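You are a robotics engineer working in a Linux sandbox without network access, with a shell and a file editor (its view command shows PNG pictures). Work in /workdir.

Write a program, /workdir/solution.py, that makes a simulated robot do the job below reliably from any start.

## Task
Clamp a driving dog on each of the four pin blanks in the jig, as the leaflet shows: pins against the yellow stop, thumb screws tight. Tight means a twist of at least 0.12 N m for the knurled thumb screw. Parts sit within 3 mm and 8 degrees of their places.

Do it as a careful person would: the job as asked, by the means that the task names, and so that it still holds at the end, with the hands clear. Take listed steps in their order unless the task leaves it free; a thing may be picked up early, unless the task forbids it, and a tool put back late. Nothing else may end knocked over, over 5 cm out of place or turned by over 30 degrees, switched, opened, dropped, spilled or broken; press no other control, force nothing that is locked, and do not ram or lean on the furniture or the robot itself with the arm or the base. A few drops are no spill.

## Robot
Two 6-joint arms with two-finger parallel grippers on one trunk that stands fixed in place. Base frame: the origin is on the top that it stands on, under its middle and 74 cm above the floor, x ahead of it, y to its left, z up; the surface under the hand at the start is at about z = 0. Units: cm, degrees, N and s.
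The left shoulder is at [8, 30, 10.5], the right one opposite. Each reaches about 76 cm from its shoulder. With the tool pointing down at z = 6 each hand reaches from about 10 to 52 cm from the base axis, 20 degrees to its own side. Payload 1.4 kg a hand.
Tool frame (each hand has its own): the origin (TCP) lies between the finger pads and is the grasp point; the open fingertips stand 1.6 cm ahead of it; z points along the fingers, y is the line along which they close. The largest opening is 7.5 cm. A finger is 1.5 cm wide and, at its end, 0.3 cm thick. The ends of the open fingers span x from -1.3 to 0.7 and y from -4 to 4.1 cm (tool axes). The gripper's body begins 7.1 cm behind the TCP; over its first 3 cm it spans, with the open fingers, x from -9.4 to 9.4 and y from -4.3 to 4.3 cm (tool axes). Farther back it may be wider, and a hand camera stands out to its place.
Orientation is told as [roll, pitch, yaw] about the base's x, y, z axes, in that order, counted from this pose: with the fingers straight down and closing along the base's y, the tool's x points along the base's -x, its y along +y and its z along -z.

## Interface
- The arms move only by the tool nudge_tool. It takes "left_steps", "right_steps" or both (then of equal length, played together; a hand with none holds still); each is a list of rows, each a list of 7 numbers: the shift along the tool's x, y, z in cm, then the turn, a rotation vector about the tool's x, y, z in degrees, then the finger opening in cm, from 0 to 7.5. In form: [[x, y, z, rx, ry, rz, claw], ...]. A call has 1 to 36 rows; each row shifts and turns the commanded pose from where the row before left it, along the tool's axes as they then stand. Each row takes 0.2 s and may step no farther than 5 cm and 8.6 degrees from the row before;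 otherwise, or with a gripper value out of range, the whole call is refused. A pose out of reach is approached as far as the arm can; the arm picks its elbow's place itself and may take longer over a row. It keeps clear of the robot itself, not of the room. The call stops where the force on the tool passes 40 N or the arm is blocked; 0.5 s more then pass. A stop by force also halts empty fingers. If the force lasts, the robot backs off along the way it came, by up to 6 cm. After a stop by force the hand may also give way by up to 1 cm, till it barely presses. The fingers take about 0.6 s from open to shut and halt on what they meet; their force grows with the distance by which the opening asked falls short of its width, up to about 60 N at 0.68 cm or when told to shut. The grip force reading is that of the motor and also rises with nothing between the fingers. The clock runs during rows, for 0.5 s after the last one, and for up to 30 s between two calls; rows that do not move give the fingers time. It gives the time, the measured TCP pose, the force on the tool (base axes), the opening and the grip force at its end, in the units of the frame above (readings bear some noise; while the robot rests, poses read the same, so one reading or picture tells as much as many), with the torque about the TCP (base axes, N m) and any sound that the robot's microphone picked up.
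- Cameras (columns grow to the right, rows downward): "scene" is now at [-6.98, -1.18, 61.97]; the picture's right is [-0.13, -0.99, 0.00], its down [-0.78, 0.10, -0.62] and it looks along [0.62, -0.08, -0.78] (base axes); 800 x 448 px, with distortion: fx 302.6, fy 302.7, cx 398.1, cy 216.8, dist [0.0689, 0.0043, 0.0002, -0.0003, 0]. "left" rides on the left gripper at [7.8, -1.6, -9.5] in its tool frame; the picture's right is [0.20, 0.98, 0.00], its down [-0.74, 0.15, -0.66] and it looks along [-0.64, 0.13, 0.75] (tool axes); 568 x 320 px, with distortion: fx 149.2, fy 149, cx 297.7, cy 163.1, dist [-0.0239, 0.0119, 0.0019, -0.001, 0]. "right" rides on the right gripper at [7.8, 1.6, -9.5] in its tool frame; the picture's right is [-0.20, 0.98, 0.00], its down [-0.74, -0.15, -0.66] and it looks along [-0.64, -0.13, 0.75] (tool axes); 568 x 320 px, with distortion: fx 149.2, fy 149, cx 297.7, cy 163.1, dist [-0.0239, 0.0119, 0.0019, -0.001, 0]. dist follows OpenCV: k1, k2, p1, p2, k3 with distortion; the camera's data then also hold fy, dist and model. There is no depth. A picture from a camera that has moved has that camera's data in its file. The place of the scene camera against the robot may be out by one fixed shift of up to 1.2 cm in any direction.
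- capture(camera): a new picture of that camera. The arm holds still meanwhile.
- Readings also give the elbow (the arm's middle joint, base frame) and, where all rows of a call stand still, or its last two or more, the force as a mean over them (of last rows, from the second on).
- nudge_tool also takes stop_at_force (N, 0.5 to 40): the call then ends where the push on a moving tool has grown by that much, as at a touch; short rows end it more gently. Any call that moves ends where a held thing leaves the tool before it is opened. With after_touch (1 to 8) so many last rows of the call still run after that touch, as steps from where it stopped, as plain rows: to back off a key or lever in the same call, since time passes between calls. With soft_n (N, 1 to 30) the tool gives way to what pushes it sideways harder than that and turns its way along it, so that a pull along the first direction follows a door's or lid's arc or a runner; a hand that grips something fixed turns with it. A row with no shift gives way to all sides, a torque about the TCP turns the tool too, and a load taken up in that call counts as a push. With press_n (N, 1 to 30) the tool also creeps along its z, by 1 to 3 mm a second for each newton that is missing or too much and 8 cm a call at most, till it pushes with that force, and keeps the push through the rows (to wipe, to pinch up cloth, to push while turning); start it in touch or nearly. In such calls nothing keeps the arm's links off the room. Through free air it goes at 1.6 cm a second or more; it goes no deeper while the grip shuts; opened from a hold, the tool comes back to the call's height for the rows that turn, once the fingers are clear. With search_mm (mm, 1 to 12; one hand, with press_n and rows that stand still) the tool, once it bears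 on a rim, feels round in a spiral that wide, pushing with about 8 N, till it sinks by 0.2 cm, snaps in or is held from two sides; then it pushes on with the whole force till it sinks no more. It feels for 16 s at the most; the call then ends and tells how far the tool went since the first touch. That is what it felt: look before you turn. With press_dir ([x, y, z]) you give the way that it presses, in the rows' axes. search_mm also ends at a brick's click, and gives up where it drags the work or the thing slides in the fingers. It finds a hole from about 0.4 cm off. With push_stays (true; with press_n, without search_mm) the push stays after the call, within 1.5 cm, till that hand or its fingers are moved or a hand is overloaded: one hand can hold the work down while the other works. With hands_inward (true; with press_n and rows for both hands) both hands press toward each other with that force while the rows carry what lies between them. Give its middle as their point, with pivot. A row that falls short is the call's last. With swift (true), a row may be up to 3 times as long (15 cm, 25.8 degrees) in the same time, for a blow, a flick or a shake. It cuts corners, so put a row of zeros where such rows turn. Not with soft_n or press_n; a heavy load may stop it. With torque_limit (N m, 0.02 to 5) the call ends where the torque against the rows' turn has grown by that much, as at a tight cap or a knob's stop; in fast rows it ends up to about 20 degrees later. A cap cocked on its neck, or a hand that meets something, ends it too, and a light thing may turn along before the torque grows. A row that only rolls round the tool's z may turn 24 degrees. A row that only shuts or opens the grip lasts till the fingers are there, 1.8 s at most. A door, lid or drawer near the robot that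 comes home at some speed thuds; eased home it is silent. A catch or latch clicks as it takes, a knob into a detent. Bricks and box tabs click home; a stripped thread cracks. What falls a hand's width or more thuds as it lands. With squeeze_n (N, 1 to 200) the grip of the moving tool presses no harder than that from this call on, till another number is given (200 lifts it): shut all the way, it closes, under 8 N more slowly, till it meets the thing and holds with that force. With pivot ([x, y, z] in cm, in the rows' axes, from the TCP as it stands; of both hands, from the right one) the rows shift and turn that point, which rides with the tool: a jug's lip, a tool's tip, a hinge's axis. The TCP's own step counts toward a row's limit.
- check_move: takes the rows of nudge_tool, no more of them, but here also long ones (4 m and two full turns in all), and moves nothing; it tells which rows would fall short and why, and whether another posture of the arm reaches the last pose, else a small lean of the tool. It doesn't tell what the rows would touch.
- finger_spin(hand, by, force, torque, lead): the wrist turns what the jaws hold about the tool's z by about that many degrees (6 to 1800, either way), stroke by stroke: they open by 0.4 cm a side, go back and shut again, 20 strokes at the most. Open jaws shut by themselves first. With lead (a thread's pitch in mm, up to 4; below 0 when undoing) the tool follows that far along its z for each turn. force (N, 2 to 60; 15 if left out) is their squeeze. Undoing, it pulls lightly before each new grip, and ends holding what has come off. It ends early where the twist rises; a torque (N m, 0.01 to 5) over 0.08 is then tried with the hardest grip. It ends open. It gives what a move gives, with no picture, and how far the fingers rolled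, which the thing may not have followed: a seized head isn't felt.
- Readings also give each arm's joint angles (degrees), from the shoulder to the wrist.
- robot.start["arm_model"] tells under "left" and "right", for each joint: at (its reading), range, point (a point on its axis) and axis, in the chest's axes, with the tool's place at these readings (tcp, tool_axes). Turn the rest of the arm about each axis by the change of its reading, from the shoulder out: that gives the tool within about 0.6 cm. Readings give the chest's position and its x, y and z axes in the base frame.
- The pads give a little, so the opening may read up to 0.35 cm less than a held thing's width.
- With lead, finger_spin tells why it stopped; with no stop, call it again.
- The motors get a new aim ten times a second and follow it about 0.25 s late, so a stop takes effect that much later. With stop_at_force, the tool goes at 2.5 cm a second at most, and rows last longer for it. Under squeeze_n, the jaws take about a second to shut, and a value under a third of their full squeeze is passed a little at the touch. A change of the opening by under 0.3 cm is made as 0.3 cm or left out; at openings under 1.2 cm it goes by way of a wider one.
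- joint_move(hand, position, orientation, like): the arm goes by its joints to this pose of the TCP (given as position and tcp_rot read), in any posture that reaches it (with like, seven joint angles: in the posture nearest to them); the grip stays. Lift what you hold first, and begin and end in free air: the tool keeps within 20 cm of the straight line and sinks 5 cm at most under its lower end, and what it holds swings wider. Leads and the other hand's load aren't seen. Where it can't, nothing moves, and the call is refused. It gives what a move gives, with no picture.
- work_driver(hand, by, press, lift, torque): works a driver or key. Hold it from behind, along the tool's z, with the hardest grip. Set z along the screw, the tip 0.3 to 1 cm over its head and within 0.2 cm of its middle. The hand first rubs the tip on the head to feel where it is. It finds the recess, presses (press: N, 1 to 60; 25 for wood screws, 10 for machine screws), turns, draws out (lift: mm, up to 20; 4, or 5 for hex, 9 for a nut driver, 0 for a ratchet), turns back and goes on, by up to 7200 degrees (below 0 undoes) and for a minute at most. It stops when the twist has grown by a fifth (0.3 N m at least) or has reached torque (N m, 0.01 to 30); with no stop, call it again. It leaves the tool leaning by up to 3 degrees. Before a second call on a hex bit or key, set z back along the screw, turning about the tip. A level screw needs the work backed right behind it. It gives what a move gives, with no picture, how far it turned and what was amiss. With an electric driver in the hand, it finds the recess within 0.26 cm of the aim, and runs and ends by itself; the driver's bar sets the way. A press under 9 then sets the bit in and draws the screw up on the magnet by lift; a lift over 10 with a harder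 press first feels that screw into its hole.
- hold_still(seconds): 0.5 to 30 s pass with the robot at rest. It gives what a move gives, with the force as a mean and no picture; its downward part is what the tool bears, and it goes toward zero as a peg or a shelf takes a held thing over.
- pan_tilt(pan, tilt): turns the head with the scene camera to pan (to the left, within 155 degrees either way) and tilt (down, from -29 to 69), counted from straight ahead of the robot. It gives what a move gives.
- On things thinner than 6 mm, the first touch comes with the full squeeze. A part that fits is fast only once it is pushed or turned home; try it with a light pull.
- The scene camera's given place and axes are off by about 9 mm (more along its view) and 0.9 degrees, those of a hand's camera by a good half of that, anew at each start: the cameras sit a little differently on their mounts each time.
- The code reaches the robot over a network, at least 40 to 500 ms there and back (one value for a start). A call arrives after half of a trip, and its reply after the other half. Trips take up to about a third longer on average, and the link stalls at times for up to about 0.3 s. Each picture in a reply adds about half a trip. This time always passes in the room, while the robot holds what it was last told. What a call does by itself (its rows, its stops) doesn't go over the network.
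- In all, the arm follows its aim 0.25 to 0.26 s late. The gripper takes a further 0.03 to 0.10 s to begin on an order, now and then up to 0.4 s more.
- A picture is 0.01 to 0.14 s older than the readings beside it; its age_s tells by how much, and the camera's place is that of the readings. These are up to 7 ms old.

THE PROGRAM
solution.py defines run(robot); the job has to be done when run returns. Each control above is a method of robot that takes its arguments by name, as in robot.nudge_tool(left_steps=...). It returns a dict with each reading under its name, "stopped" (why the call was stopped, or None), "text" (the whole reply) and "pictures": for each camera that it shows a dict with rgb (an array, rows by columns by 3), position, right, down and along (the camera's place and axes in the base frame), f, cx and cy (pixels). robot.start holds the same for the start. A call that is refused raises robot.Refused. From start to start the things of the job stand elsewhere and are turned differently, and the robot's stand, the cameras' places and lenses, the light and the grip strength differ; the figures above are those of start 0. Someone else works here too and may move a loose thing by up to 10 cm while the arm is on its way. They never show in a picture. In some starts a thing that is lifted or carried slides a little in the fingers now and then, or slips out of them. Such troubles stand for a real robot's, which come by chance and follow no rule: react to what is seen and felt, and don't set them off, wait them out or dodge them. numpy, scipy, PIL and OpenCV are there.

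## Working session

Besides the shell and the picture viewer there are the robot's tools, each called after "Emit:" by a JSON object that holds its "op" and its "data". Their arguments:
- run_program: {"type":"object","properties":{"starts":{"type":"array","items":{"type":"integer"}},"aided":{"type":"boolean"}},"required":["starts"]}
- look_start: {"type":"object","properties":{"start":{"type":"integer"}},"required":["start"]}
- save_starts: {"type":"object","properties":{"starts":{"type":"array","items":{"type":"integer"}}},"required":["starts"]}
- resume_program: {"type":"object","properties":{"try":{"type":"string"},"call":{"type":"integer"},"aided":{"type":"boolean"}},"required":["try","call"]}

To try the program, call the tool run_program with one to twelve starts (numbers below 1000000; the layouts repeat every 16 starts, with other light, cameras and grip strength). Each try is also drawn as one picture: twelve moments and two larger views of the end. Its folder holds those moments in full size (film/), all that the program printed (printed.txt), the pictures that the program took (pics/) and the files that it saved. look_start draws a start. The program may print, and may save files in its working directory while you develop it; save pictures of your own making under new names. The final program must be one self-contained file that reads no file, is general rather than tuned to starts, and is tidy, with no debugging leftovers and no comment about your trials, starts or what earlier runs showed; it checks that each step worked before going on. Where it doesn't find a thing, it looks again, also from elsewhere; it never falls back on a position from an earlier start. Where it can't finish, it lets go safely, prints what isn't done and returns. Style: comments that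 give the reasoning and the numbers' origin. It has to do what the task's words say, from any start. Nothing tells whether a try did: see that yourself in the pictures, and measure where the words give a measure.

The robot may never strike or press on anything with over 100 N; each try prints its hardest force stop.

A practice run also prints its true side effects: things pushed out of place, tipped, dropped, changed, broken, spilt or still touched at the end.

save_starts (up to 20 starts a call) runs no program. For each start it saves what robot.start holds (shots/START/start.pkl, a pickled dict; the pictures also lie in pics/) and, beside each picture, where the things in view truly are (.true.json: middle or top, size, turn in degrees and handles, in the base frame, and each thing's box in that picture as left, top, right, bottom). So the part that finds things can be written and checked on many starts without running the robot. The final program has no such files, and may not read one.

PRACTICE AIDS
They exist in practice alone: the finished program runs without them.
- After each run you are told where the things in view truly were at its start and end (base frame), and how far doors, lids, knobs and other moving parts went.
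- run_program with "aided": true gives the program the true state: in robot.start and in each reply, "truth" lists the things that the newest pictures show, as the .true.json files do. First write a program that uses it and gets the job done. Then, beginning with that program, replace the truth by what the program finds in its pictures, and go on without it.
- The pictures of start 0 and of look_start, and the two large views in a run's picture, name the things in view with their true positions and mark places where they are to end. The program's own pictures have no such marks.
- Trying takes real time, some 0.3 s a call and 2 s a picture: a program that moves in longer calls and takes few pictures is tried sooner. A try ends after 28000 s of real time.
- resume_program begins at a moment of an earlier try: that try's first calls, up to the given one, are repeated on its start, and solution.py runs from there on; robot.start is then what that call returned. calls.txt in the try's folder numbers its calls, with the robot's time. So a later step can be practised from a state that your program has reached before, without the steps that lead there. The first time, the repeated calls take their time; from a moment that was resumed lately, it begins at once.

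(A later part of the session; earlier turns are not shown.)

View /tmp/a.jpg

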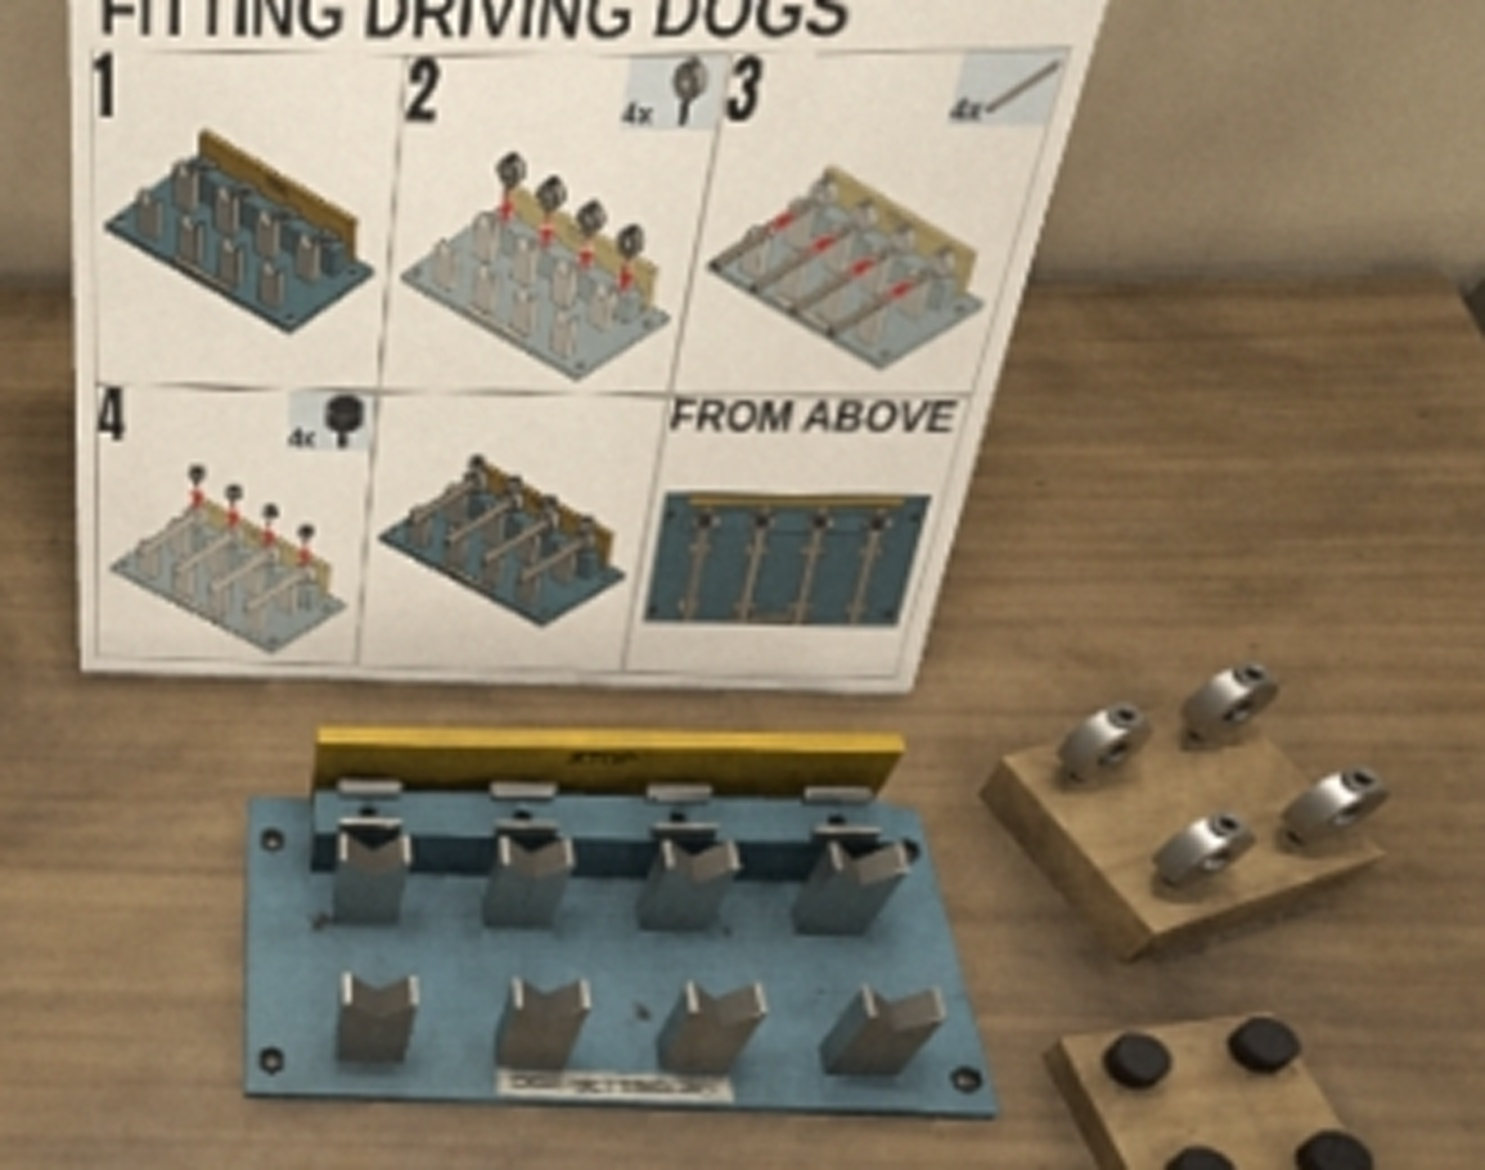

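Emit:
{"op": "look_start", "data": {"start": 4}}

```text
clock: 0.0
left_position: [39.7, 29.44, 11.75]
left_tcp_rot: [-0.6, 0.3, 0.4]
left_ft_force: [-0.5, 0.1, -0.7]
left_moment: [0.0, 0.0, -0.03]
left_width: 7.49
left_gripper_force: 0.1
left_joint angles: [0.5, 24.8, 0.0, 76.1, 79.5, 89.4, 0.9]
left_elbow: [19.11, 29.91, 34.51]
right_position: [15.81, -53.84, 12.47]
right_tcp_rot: [0.4, 0.9, -0.5]
right_ft_force: [-0.2, -0.7, 0.7]
right_moment: [-0.01, 0.02, 0.01]
right_width: 7.49
right_gripper_force: 0.2
right_joint angles: [-58.9, 2.0, 0.0, 102.8, 76.1, 90.6, -58.4]
right_elbow: [7.49, -32.51, 36.9]
chest position: [0.03, -0.0, 10.51]
chest axes: [[1.0, 0.0, 0.0], [0.0, 1.0, 0.0], [0.0, 0.0, 1.0]]
head pan, tilt: [2.7, 58.1]
pictures: runs/002_start4/pics/000_scene.png, runs/002_start4/pics/000_right.png, runs/002_start4/pics/000_left.png
```

View /workdir/runs/002_start4/pics/000_scene.png

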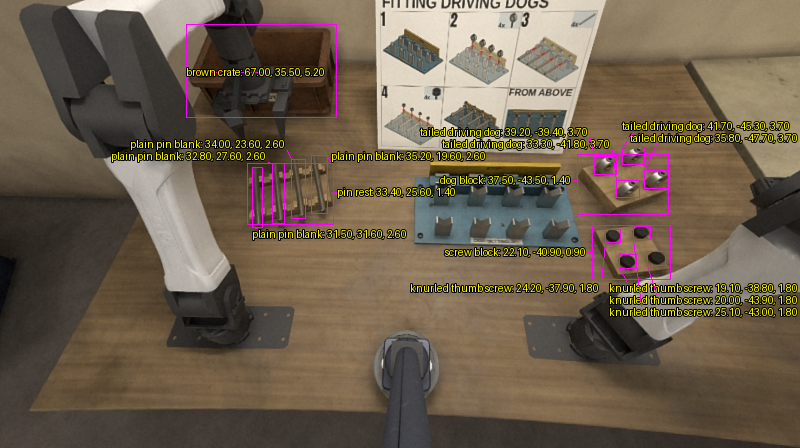

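```bash
cd /workdir; python3 -c "
import pickle,numpy as np
for i in (0,1,4,5):
    d=pickle.load(open(f'shots/{i}/start.pkl','rb'))
    for c in ('left','right'):
        p=d['pictures'][c]; print(i,c,p['f'],p['cx'],p['cy'],p['dist'])
    p=d['pictures']['scene'];print(p['f'],p['cx'],p['cy'],p['dist'])
"; ls runs runs/*; python3 -c "import mujoco" ; python3 -c "import matplotlib"; which gcc g++
```

```text
0 left 149.2 297.7 163.1 [-0.0239  0.0119  0.0019 -0.001   0.    ]
0 right 149.2 297.7 163.1 [-0.0239  0.0119  0.0019 -0.001   0.    ]
302.6 398.1 216.8 [ 0.0689  0.0043  0.0002 -0.0003  0.    ]
1 left 149.2 297.7 163.1 [-0.0239  0.0119  0.0019 -0.001   0.    ]
1 right 149.2 297.7 163.1 [-0.0239  0.0119  0.0019 -0.001   0.    ]
327.9 398.1 216.8 [ 0.0689  0.0043  0.0002 -0.0003  0.    ]
4 left 149.2 297.7 163.1 [-0.0239  0.0119  0.0019 -0.001   0.    ]
4 right 149.2 297.7 163.1 [-0.0239  0.0119  0.0019 -0.001   0.    ]
339.9 398.1 216.8 [ 0.0689  0.0043  0.0002 -0.0003  0.    ]
5 left 149.2 297.7 163.1 [-0.0239  0.0119  0.0019 -0.001   0.    ]
5 right 149.2 297.7 163.1 [-0.0239  0.0119  0.0019 -0.001   0.    ]
280.5 398.1 216.8 [ 0.0689  0.0043  0.0002 -0.0003  0.    ]
runs:
002_start4

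runs/002_start4:
picsTraceback (most recent call last):
  File "<string>", line 1, in <module>
    import matplotlib
ModuleNotFoundError: No module named 'matplotlib'
which: no gcc in (/usr/local/sbin:/usr/local/bin:/usr/sbin:/usr/bin:/sbin:/bin)
which: no g++ in (/usr/local/sbin:/usr/local/bin:/usr/sbin:/usr/bin:/sbin:/bin)
```

```bash
mkdir -p /workdir/dev && cd /workdir/dev && cat > base0.py <<'EOF'
import numpy as np, cv2, pickle, time
from scipy.spatial.transform import Rotation as Rot
R0=np.diag([-1.,1,-1])
def rpy2R(a): return Rot.from_euler('xyz',a,degrees=True).as_matrix()@R0
def R2rpy(R): return Rot.from_matrix(R@R0).as_euler('xyz',degrees=True)
def rv(v): return Rot.from_rotvec(np.radians(v)).as_matrix()
def lg(R): return np.degrees(Rot.from_matrix(R).as_rotvec())
LOG=[]
class Arm:
    def __init__(s,robot,side):
        s.r=robot; s.side=side; s.read(robot.start); s.cp=s.p.copy(); s.cR=s.R.copy(); s.claw=min(7.5,s.w)
    def read(s,o):
        s.o=o; s.p=np.array(o[s.side+'_position']); s.R=rpy2R(o[s.side+'_tcp_rot']); s.w=o[s.side+'_width']; s.q=np.array(o[s.side+'_joint angles']); s.F=np.array(o[s.side+'_ft_force'])
    def rows(s,p,R,claw=None,step=3.,turn=8.):
        if claw is not None: s.claw=claw
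        p=np.array(p,float); d=p-s.cp; w=lg(s.cR.T@R)
        n=int(max(1,np.ceil(np.linalg.norm(d)/step),np.ceil(np.linalg.norm(w)/turn)))
        out=[]
        for i in range(n):
            out.append([*map(float,s.cR.T@d/n),*map(float,w/n),float(s.claw)]); s.cR=s.cR@rv(w/n)
        s.cp=p; return out
    def send(s,rows,**k):
        for i in range(0,len(rows),36):
            o=s.r.nudge_tool(**{s.side+'_steps':rows[i:i+36]},**k); s.read(o)
        s.show(); return o
    def show(s):
        print(s.side,'t',s.o['clock'],'cmd',s.cp.round(2),R2rpy(s.cR).round(1),'err',(s.p-s.cp).round(2),lg(s.R@s.cR.T).round(1),'F',s.F,'w',s.w,'q',s.q,s.o['stopped'],list(s.o.get('pictures',{})))
    def go(s,p,rpy,claw=None,step=3.,turn=8.,**k):
        return s.send(s.rows(p,rpy2R(rpy),claw,step,turn),**k)
    def snap(s,tag=''):
        o=s.r.capture(camera=s.side); LOG.append((tag,s.side,o)); return o
def save(): pickle.dump(LOG,open('log.pkl','wb'))
EOF
cat > e1.py <<'EOF'
def run(robot):
    a=Arm(robot,'right')
    o=a.go([16,-53,20],[0,0,0]); print(o['text']); print(o.keys())
    o=a.snap(); print(o['text'], o.keys())
    a.go([28,-43,16],[0,0,0]); a.snap()
    a.go([26,-42,7],[0,0,0]); a.snap()
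    a.go([28,-43,16],[0,0,0]); 
    a.go([38,-43,12],[0,0,0]); a.snap()
    a.go([38,-43,10],[0,0,-60]); a.snap()
    a.go([32,-16,18],[0,0,0]); a.snap()
    a.go([32,-16,11],[0,0,0]); a.snap()
    a.go([38,-16,11],[0,0,0]); a.snap()
    a.go([36,-22,11],[0,0,-60]); a.snap()
    a.go([36,-16,11],[0,0,60]); a.snap()
    a.go([36,-12,11],[0,0,90]); a.snap()
    a.go([36,-16,11],[0,0,120]); a.snap()
    a.go([36,-16,11],[0,0,0]); a.snap()
    a.go([40,-16,14],[0,25,0]); a.snap()
    print(robot.check_move(right_steps=[[0,0,-5,0,0,0,7.5],[0,0,0,0,0,170,7.5]])['text'])
    save()
EOF
cat base0.py e1.py > ../solution.py
```

```text
(no output)
```

Emit:
{"op": "run_program", "data": {"starts": [4], "aided": true}}

```text
start 4: the program ran to its end; ended at 38 s after 30 calls; force stops 0; side effects: none; picture: runs/003_start4/film.png
truly, at the start (base frame, cm): tailed driving dog middle [33.3, -41.8, 3.7], turned -67.0 degrees; plain pin blank middle [31.5, 31.6, 2.6], turned -73.0 degrees; tailed driving dog middle [35.8, -47.7, 3.7], turned -67.0 degrees; plain pin blank middle [32.8, 27.6, 2.6], turned -73.0 degrees; tailed driving dog middle [39.2, -39.4, 3.7], turned -67.0 degrees; plain pin blank middle [34.0, 23.6, 2.6], turned -73.0 degrees; tailed driving dog middle [41.7, -45.3, 3.7], turned -67.0 degrees; plain pin blank middle [35.2, 19.6, 2.6], turned -73.0 degrees; knurled thumb screw middle [19.1, -38.8, 1.8], turned -80.0 degrees; knurled thumb screw middle [20.0, -43.9, 1.8], turned -80.0 degrees; knurled thumb screw middle [24.2, -37.9, 1.8], turned -80.0 degrees; knurled thumb screw middle [25.1, -43.0, 1.8], turned -80.0 degrees; pin rest middle [33.4, 25.6, 1.4], turned -73.0 degrees; screw block middle [22.1, -40.9, 0.9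], turned -80.0 degrees; dog block middle [37.5, -43.5, 1.4], turned -67.0 degrees; brown crate middle [67.0, 35.5, 5.2], turned -87.0 degrees
truly, at the end (base frame, cm): tailed driving dog middle [33.4, -41.8, 3.7], turned -53.0 degrees; plain pin blank middle [31.5, 31.6, 2.6], turned -73.0 degrees; tailed driving dog middle [35.7, -47.7, 3.7], turned -68.0 degrees; plain pin blank middle [32.8, 27.6, 2.6], turned -73.0 degrees; tailed driving dog middle [39.2, -39.3, 3.7], turned -68.0 degrees; plain pin blank middle [34.0, 23.6, 2.6], turned -73.0 degrees; tailed driving dog middle [41.7, -45.2, 3.7], turned -68.0 degrees; plain pin blank middle [35.2, 19.6, 2.6], turned -73.0 degrees; knurled thumb screw middle [19.1, -38.8, 1.8], turned -80.0 degrees; knurled thumb screw middle [20.0, -43.9, 1.8], turned -80.0 degrees; knurled thumb screw middle [24.2, -37.9, 1.8], turned -80.0 degrees; knurled thumb screw middle [25.1, -43.0, 1.8], turned -80.0 degrees; pin rest middle [33.4, 25.6, 1.4], turned -73.0 degrees; leaflet middle [56.3, -13.4, 13.3], turned -91.0 degrees; dog block middle [37.5, -43.5, 1.4], turned -68.0 degrees; brown crate middle [67.0, 35.5, 5.2], turned -87.0 degrees
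 'truth', 'pictures'])
right t 3.9 cmd [ 28. -43.  16.] [0. 0. 0.] err [-0.43 -0.48 -1.79] [-0.   0.1  1.7] F [ 0.  -0.1  0.7] w 7.49 q [-27.2   4.5   0.   96.1  79.6  90.1 -28.8] None []
right t 6.0 cmd [ 26. -42.   7.] [ 0.  0. -0.] err [-0.71 -0.09 -1.96] [1.1 2.4 0.3] F [ 4.  -2.4  1.4] w 7.49 q [-26.9   3.8   0.  118.4  60.4  90.1 -27.2] None []
right t 8.1 cmd [ 28. -43.  16.] [ 0.  0. -0.] err [ 0.37 -0.59 -2.38] [-1.1 -2.   0.3] F [-5.5  1.6 -2.4] w 7.49 q [-26.8   4.    0.   97.6  76.1  90.1 -27.1] None []
right t 9.7 cmd [ 38. -43.  12.] [ 0.  0. -0.] err [-0.88 -0.23 -2.1 ] [0.3 0.8 0.6] F [-6.8  2.  -3.2] w 7.49 q [-20.4  24.7   0.   80.5  75.7  90.  -21. ] None []
right t 12.6 cmd [ 38. -43.  10.] [  0.   0. -60.] err [-0.29 -0.1  -2.32] [0.4 0.8 2.9] F [ 4.3 -2.1  1.7] w 7.49 q [-26.2  25.4   0.   84.5  71.1  90.   30.9] None []
right t 16.0 cmd [ 32. -16.  18.] [0. 0. 0.] err [ 0.23 -0.17 -2.21] [ 0.9 -1.  -1.2] F [-7.  -1.5 -4. ] w 7.49 q [24.  13.3  0.  82.1 83.3 89.7 25.2] None []
right t 17.9 cmd [ 32. -16.  11.] [0. 0. 0.] err [-0.54 -0.38 -1.47] [-0.2  1.2 -0.7] F [0.4 0.1 2.5] w 7.49 q [24.3 13.6  0.  96.3 71.3 89.7 24.9] None []
right t 19.6 cmd [ 38. -16.  11.] [-0.  0.  0.] err [ 0.13  0.08 -2.23] [ 0.8 -1.1 -1. ] F [-5.3 -2.2 -2.4] w 7.49 q [20.9 25.5  0.  81.6 71.6 89.7 21.8] None []
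right t 22.6 cmd [ 36. -22.  11.] [  0.   0. -60.] err [-0.11 -0.18 -2.48] [-0.   1.4  2.5] F [5.4 1.5 1.6] w 7.49 q [ 7.2 13.4  0.  98.7 69.2 89.9 64.7] None []
right t 26.8 cmd [ 36. -16.  11.] [ 0.  0. 60.] err [-0.23 -0.23 -2.19] [ 0.4  0.  -3.2] F [-3.3 -2.1 -1.9] w 7.49 q [ 28.3  20.9   0.   88.2  70.8  89.7 -28.5] None []
right t 28.9 cmd [ 36. -12.  11.] [ 0.  0. 90.] err [-0.34 -0.45 -2.15] [ 0.6 -0.1 -2.7] F [-5.5 -5.9 -3. ] w 7.49 q [ 36.1  21.6   0.   87.   70.9  89.6 -51.1] None []
right t 31.1 cmd [ 36. -16.  11.] [  0.   0. 120.] err [-0.37 -0.11 -2.55] [-0.5  1.4 -3.2] F [4.9 3.9 1.8] w 7.49 q [ 32.6  14.3   0.   97.6  69.5  89.7 -84.2] None []
right t 35.4 cmd [ 36. -16.  11.] [ 0.  0. -0.] err [ 0.02 -0.15 -2.16] [ 0.4 -0.3  2.9] F [-1.6 -0.5 -1.9] w 7.49 q [22.1 22.   0.  86.6 71.1 89.8 19.2] None []
right t 37.1 cmd [ 40. -16.  14.] [-0. 25. -0.] err [-1.8  -0.21 -4.31] [ -0.1 -17.3  -0.6] F [-8.3 -1.  -3.1] w 7.49 q [19.5 34.3  0.  68.1 84.9 87.4 19.9] None []
right hand would fall short: row 1, 2 (row 1: joint 4 at its end (1 is at the shoulder); short by 4.9 cm and 0.0 degrees; no clear posture reaches the last pose from here)
```

```bash
cd /workdir/runs/003_start4; ls . pics | head -60; head -c 2500 printed.txt; cat > /workdir/dev/sheet.py <<'EOF'
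import sys,cv2,numpy as np
def sheet(files,out,cols=3,sc=1.0,flip=True):
    ims=[]
    for f in files:
        im=cv2.imread(f) if isinstance(f,str) else f
        if flip and im.shape[0]==320: im=im[::-1,::-1].copy()
        im=cv2.resize(im,None,fx=sc,fy=sc,interpolation=cv2.INTER_CUBIC)
        if isinstance(f,str): cv2.putText(im,f.split('/')[-1][:-4],(4,14),0,0.5,(0,255,255),1)
        ims.append(im)
    h=max(i.shape[0] for i in ims); w=max(i.shape[1] for i in ims)
    ims=[np.pad(i,((0,h-i.shape[0]),(0,w-i.shape[1]),(0,0))) for i in ims]
    while len(ims)%cols: ims.append(np.zeros_like(ims[0]))
    cv2.imwrite(out,np.vstack([np.hstack(ims[r:r+cols]) for r in range(0,len(ims),cols)]),[1,88])
if __name__=='__main__':
    sheet(sys.argv[3:],'/tmp/a.jpg',int(sys.argv[1]),float(sys.argv[2]))
EOF
python3 /workdir/dev/sheet.py 3 1 $(ls pics/*right.png | tail -12)
```

```text
.:
calls.txt
film
film.png
log.pkl
pics
printed.txt
solution.py

pics:
000_left.json
000_left.png
000_right.json
000_right.png
000_scene.json
000_scene.png
002_right.json
002_right.png
004_right.json
004_right.png
007_right.json
007_right.png
010_right.json
010_right.png
013_right.json
013_right.png
015_right.json
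015_right.png
018_right.json
018_right.png
020_right.json
020_right.png
022_right.json
022_right.png
025_right.json
025_right.png
027_right.json
027_right.png
029_right.json
029_right.png
032_right.json
032_right.png
034_right.json
034_right.png
right t 1.4 cmd [ 16. -53.  20.] [ 0.  0. -0.] err [-0.16 -0.52 -2.76] [ 0.3  0.7 -0.4] F [-1.   2.6 -3.7] w 7.49 q [-58.6   2.    0.   91.9  86.8  90.5 -58.2] None []
clock: 1.4
left_position: [39.71, 29.41, 11.75]
left_tcp_rot: [-0.6, 0.3, 0.3]
left_ft_force: [-0.1, -0.4, -0.1]
left_moment: [0.0, 0.01, 0.01]
left_width: 7.49
left_gripper_force: 0.0
left_joint angles: [0.6, 24.8, 0.0, 76.1, 79.4, 89.4, 0.9]
left_elbow: [19.11, 29.91, 34.51]
right_position: [15.84, -53.52, 17.24]
right_tcp_rot: [0.3, 0.7, -0.4]
right_ft_force: [-1.0, 2.6, -3.7]
right_moment: [-0.08, 0.0, -0.01]
right_width: 7.49
right_gripper_force: 0.1
right_joint angles: [-58.6, 2.0, 0.0, 91.9, 86.8, 90.5, -58.2]
right_elbow: [7.49, -32.51, 36.9]
right hand out of reach, approached as far as the arm can: row 3 (row 3: joint 4 at its end (1 is at the shoulder); short by 2.2 cm and 0.0 degrees)
right joints allow a turn about the tool's z of: [190.0, -50.0]
chest position: [0.03, -0.0, 10.51]
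chest axes: [[1.0, 0.0, 0.0], [0.0, 1.0, 0.0], [0.0, 0.0, 1.0]]
head pan, tilt: [2.7, 58.1]
dict_keys(['stopped', 'text', 'clock', 'left_position', 'left_tcp_rot', 'left_ft_force', 'left_moment', 'left_width', 'left_gripper_force', 'left_joint angles', 'left_elbow', 'right_position', 'right_tcp_rot', 'right_ft_force', 'right_moment', 'right_width', 'right_gripper_force', 'right_joint angles', 'right_elbow', 'right hand out of reach, approached as far as the arm can', "right joints allow a turn about the tool's z of", 'chest position', 'chest axes', 'head pan, tilt', 'truth', 'pictures'])
taken dict_keys(['stopped', 'text', 'taken', 'truth', 'pictures'])
right t 3.9 cmd [ 28. -43.  16.] [0. 0. 0.] err [-0.43 -0.48 -1.79] [-0.   0.1  1.7] F [ 0.  -0.1  0.7] w 7.49 q [-27.2   4.5   0.   96.1  79.6  90.1 -28.8] None []
right t 6.0 cmd [ 26. -42.   7.] [ 0.  0. -0.] err [-0.71 -0.09 -1.96] [1.1 2.4 0.3] F [ 4.  -2.4  1.4] w 7.49 q [-26.9   3.8   0.  118.4  60.4  90.1 -27.2] None []
right t 8.1 cmd [ 28. -43.  16.] [ 0.  0. -0.] err [ 0.37 -0.59 -2.38] [-1.1 -2.   0.3] F [-5.5  1.6 -2.4] w 7.49 q [-26.8   4.    0.   97.6  76.1  90.1 -27.1] None []
right t 9.7 cmd [ 38. -43.  12.] [ 0.  0. -0.] err [-0.88 -0.23 -2.1 ] [0.3 0.8 0.6] F [-6.8  2.  -3.2] w 7.49 q [-20.4  24.7   0.   80.5  75.7  90.  -21. ] None []
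right t 12.6 cmd [ 38. -43.  10.] [  0.   0. -60.] err [-0.29 -0.1  -2.32] [0.4 0.8 2.9] F [ 4.3 -2.1  1.7] w 7.49 q [-26.2  25.4   0.   84.5  71.1  90.   30.9] None []
right t 16.0 cmd [ 32. -16.  18.
```

View /tmp/a.jpg

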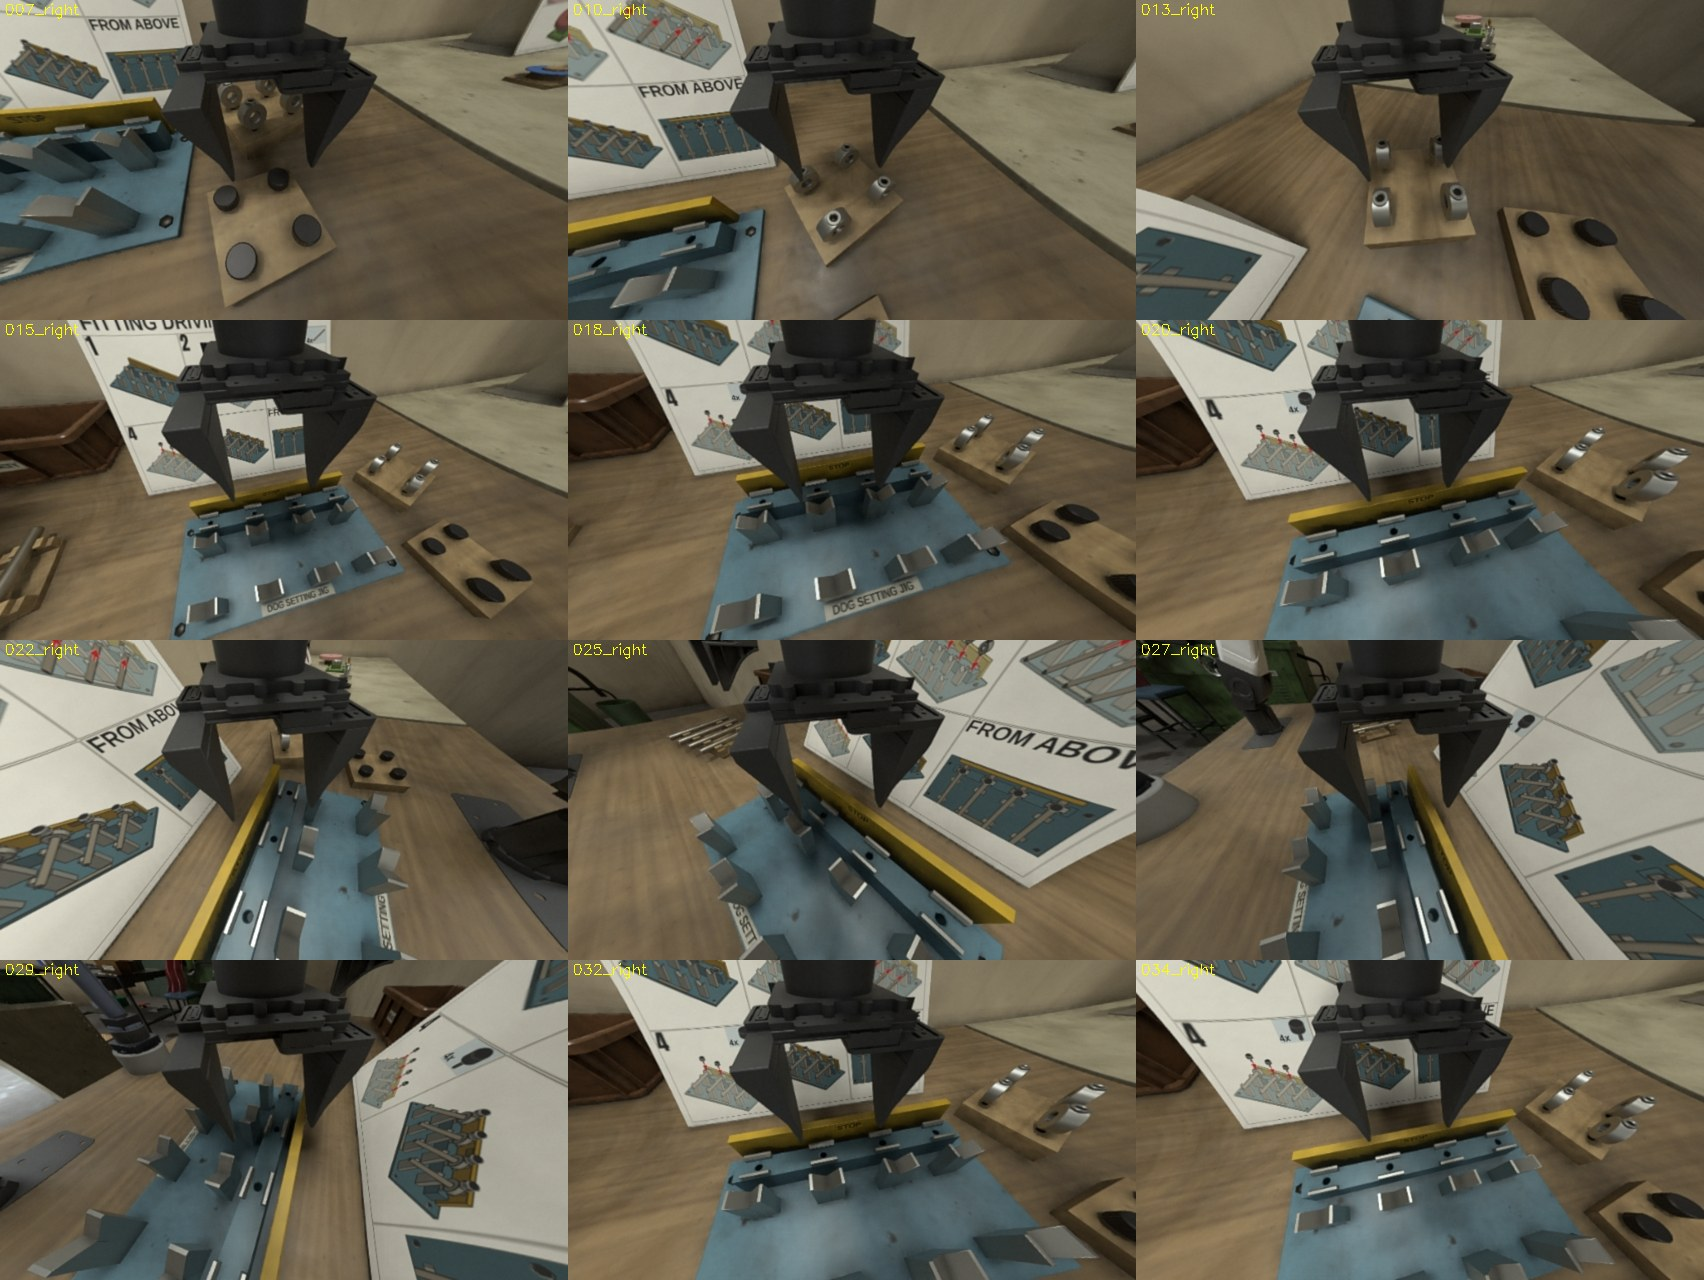

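```bash
cd /workdir/runs/003_start4; python3 -c "
import cv2,numpy as np
def c(n,x,y,w,h,s=5):
    im=cv2.imread(f'pics/{n:03d}_right.png')[::-1,::-1]
    return cv2.resize(im[y:y+h,x:x+w],None,fx=s,fy=s,interpolation=cv2.INTER_CUBIC)
g=np.vstack([np.hstack([c(22,160,180,170,140),c(27,220,180,170,140)]),np.hstack([c(10,200,130,170,140),c(7,180,70,170,140)])])
cv2.imwrite('/tmp/a.jpg',g)
"
```

```text
(no output)
```

View /tmp/a.jpg

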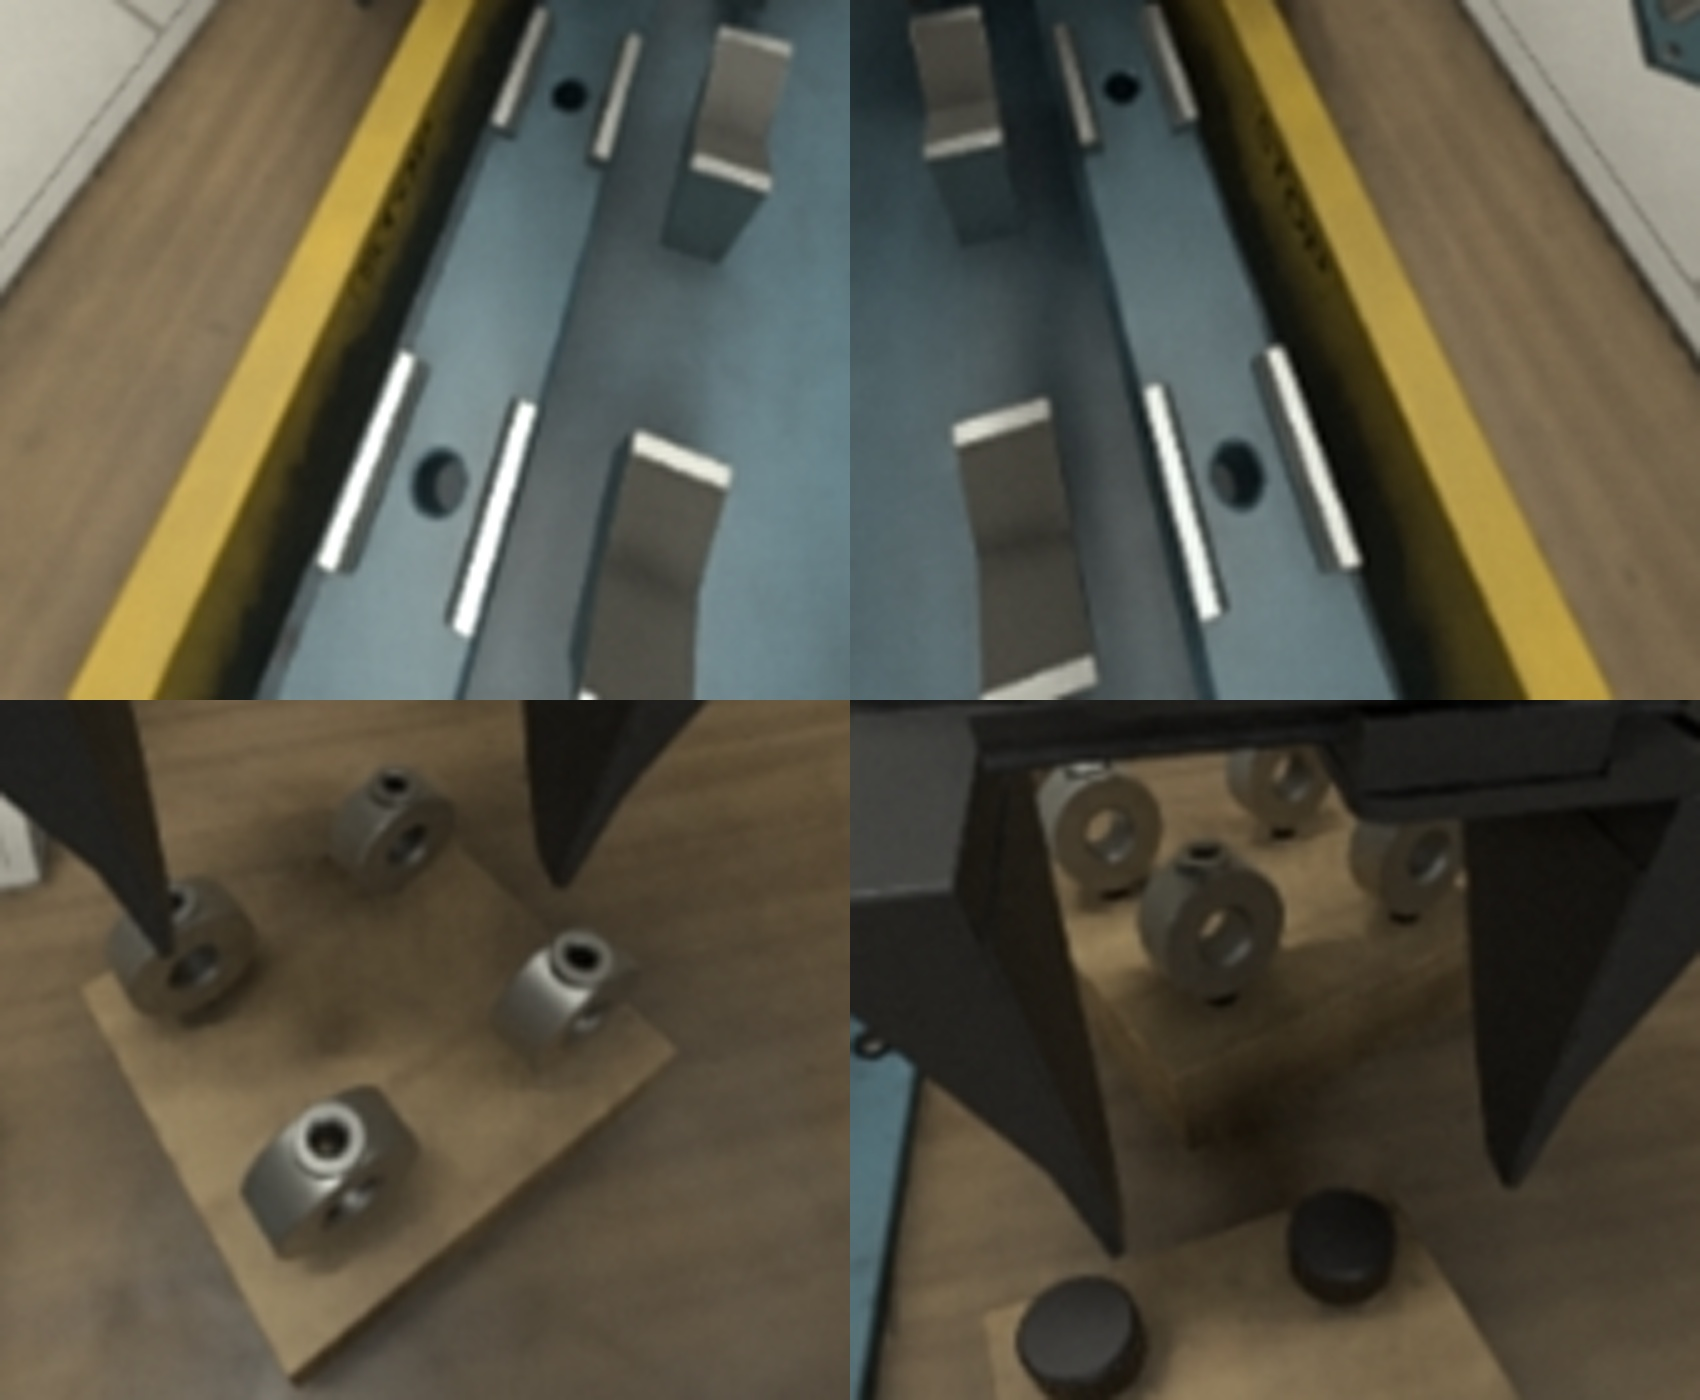

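```bash
cd /workdir/dev; cat > /tmp/m.py <<'EOF'
import pickle,numpy as np,cv2
d=pickle.load(open('/workdir/shots/4/start.pkl','rb'));c=d['pictures']['scene']
K=np.array([[c['f'],0,c['cx']],[0,c['fy'],c['cy']],[0,0,1]])
R=np.c_[c['right'],c['down'],c['along']]
def ray(u,v):
    p=cv2.undistortPoints(np.array([[[360+(u+.5)/4.5-.5,(v+.5)/4.5-.5]]]),K,c['dist'])[0,0]
    return R@np.r_[p,1]
def at(u,v,z):
    r=ray(u,v);return (c['position']+r*(z-c['position'][2])/r[2]).round(2)
def above(u,v,p):
    r=ray(u,v);t=np.dot(p[:2]-c['position'][:2],r[:2])/np.dot(r[:2],r[:2]);return (c['position']+r*t).round(2)
for n,u,v in [('bl',249,799),('fl',245,1094),('fr',997,1113),('br',918,812),('bolt',272,840),('bolt',272,1059),('bolt',966,1079)]: print(n,at(u,v,.6))
for b,t in [((337,1058),(343,1002)),((403,1060),(416,1004)),((497,1062),(513,1006)),((822,1068),(866,1014)),((890,1072),(942,1017)),((333,921),(341,862)),((398,923),(410,864)),((794,932),(833,871))]:
    p=at(*b,.6);print('V',p,above(*t,p))
p=at(311,868,.6);print('rail',p,above(314,833,p))
for u,v in [(368,812),(522,816),(678,819),(836,821)]: print('hole',at(u,v,3.2))
for u,v in [(319,728),(905,737),(316,741),(904,750)]: print('stop',at(u,v,6.),at(u,v,7))
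print('screw',at(1137,1057,3.2),at(1265,1041,3.2),'dog',at(1122,714,6.9),at(1227,823,6.9))
EOF
python3 /tmp/m.py
```

```text
bl [40.49 -1.12  0.6 ]
fl [23.84 -1.3   0.6 ]
fr [ 24.57 -33.76   0.6 ]
br [ 41.06 -33.84   0.6 ]
bolt [37.98 -2.31  0.6 ]
bolt [25.67 -2.47  0.6 ]
bolt [ 26.19 -32.85   0.6 ]
V [25.86 -5.39  0.6 ] [25.89 -5.21  5.43]
V [25.91 -8.35  0.6 ] [25.93 -8.28  5.45]
V [ 26.01 -12.54   0.6 ] [ 26.08 -12.36   5.37]
V [ 26.42 -26.79   0.6 ] [ 26.37 -26.86   5.41]
V [ 26.37 -29.68   0.6 ] [ 26.27 -29.8    5.58]
V [33.3  -5.27  0.6 ] [33.31 -5.21  5.32]
V [33.33 -8.35  0.6 ] [33.34 -8.29  5.32]
V [ 33.67 -26.77   0.6 ] [ 33.66 -26.79   5.47]
rail [36.37 -4.22  0.6 ] [36.38 -4.15  3.37]
hole [37.88 -6.73  3.2 ]
hole [ 37.96 -14.     3.2 ]
hole [ 38.09 -21.28   3.2 ]
hole [ 38.27 -28.54   3.2 ]
stop [40.55 -4.18  6.  ] [39.67 -4.1   7.  ]
stop [ 41.07 -31.07   6.  ] [ 40.18 -30.5    7.  ]
stop [39.75 -4.04  6.  ] [38.89 -3.96  7.  ]
stop [ 40.29 -30.87   6.  ] [ 39.41 -30.31   7.  ]
screw [ 26.15 -38.57   3.2 ] [ 27.2  -43.88   3.2 ] dog [ 41.95 -40.28   6.9 ] [ 35.83 -42.92   6.9 ]
```

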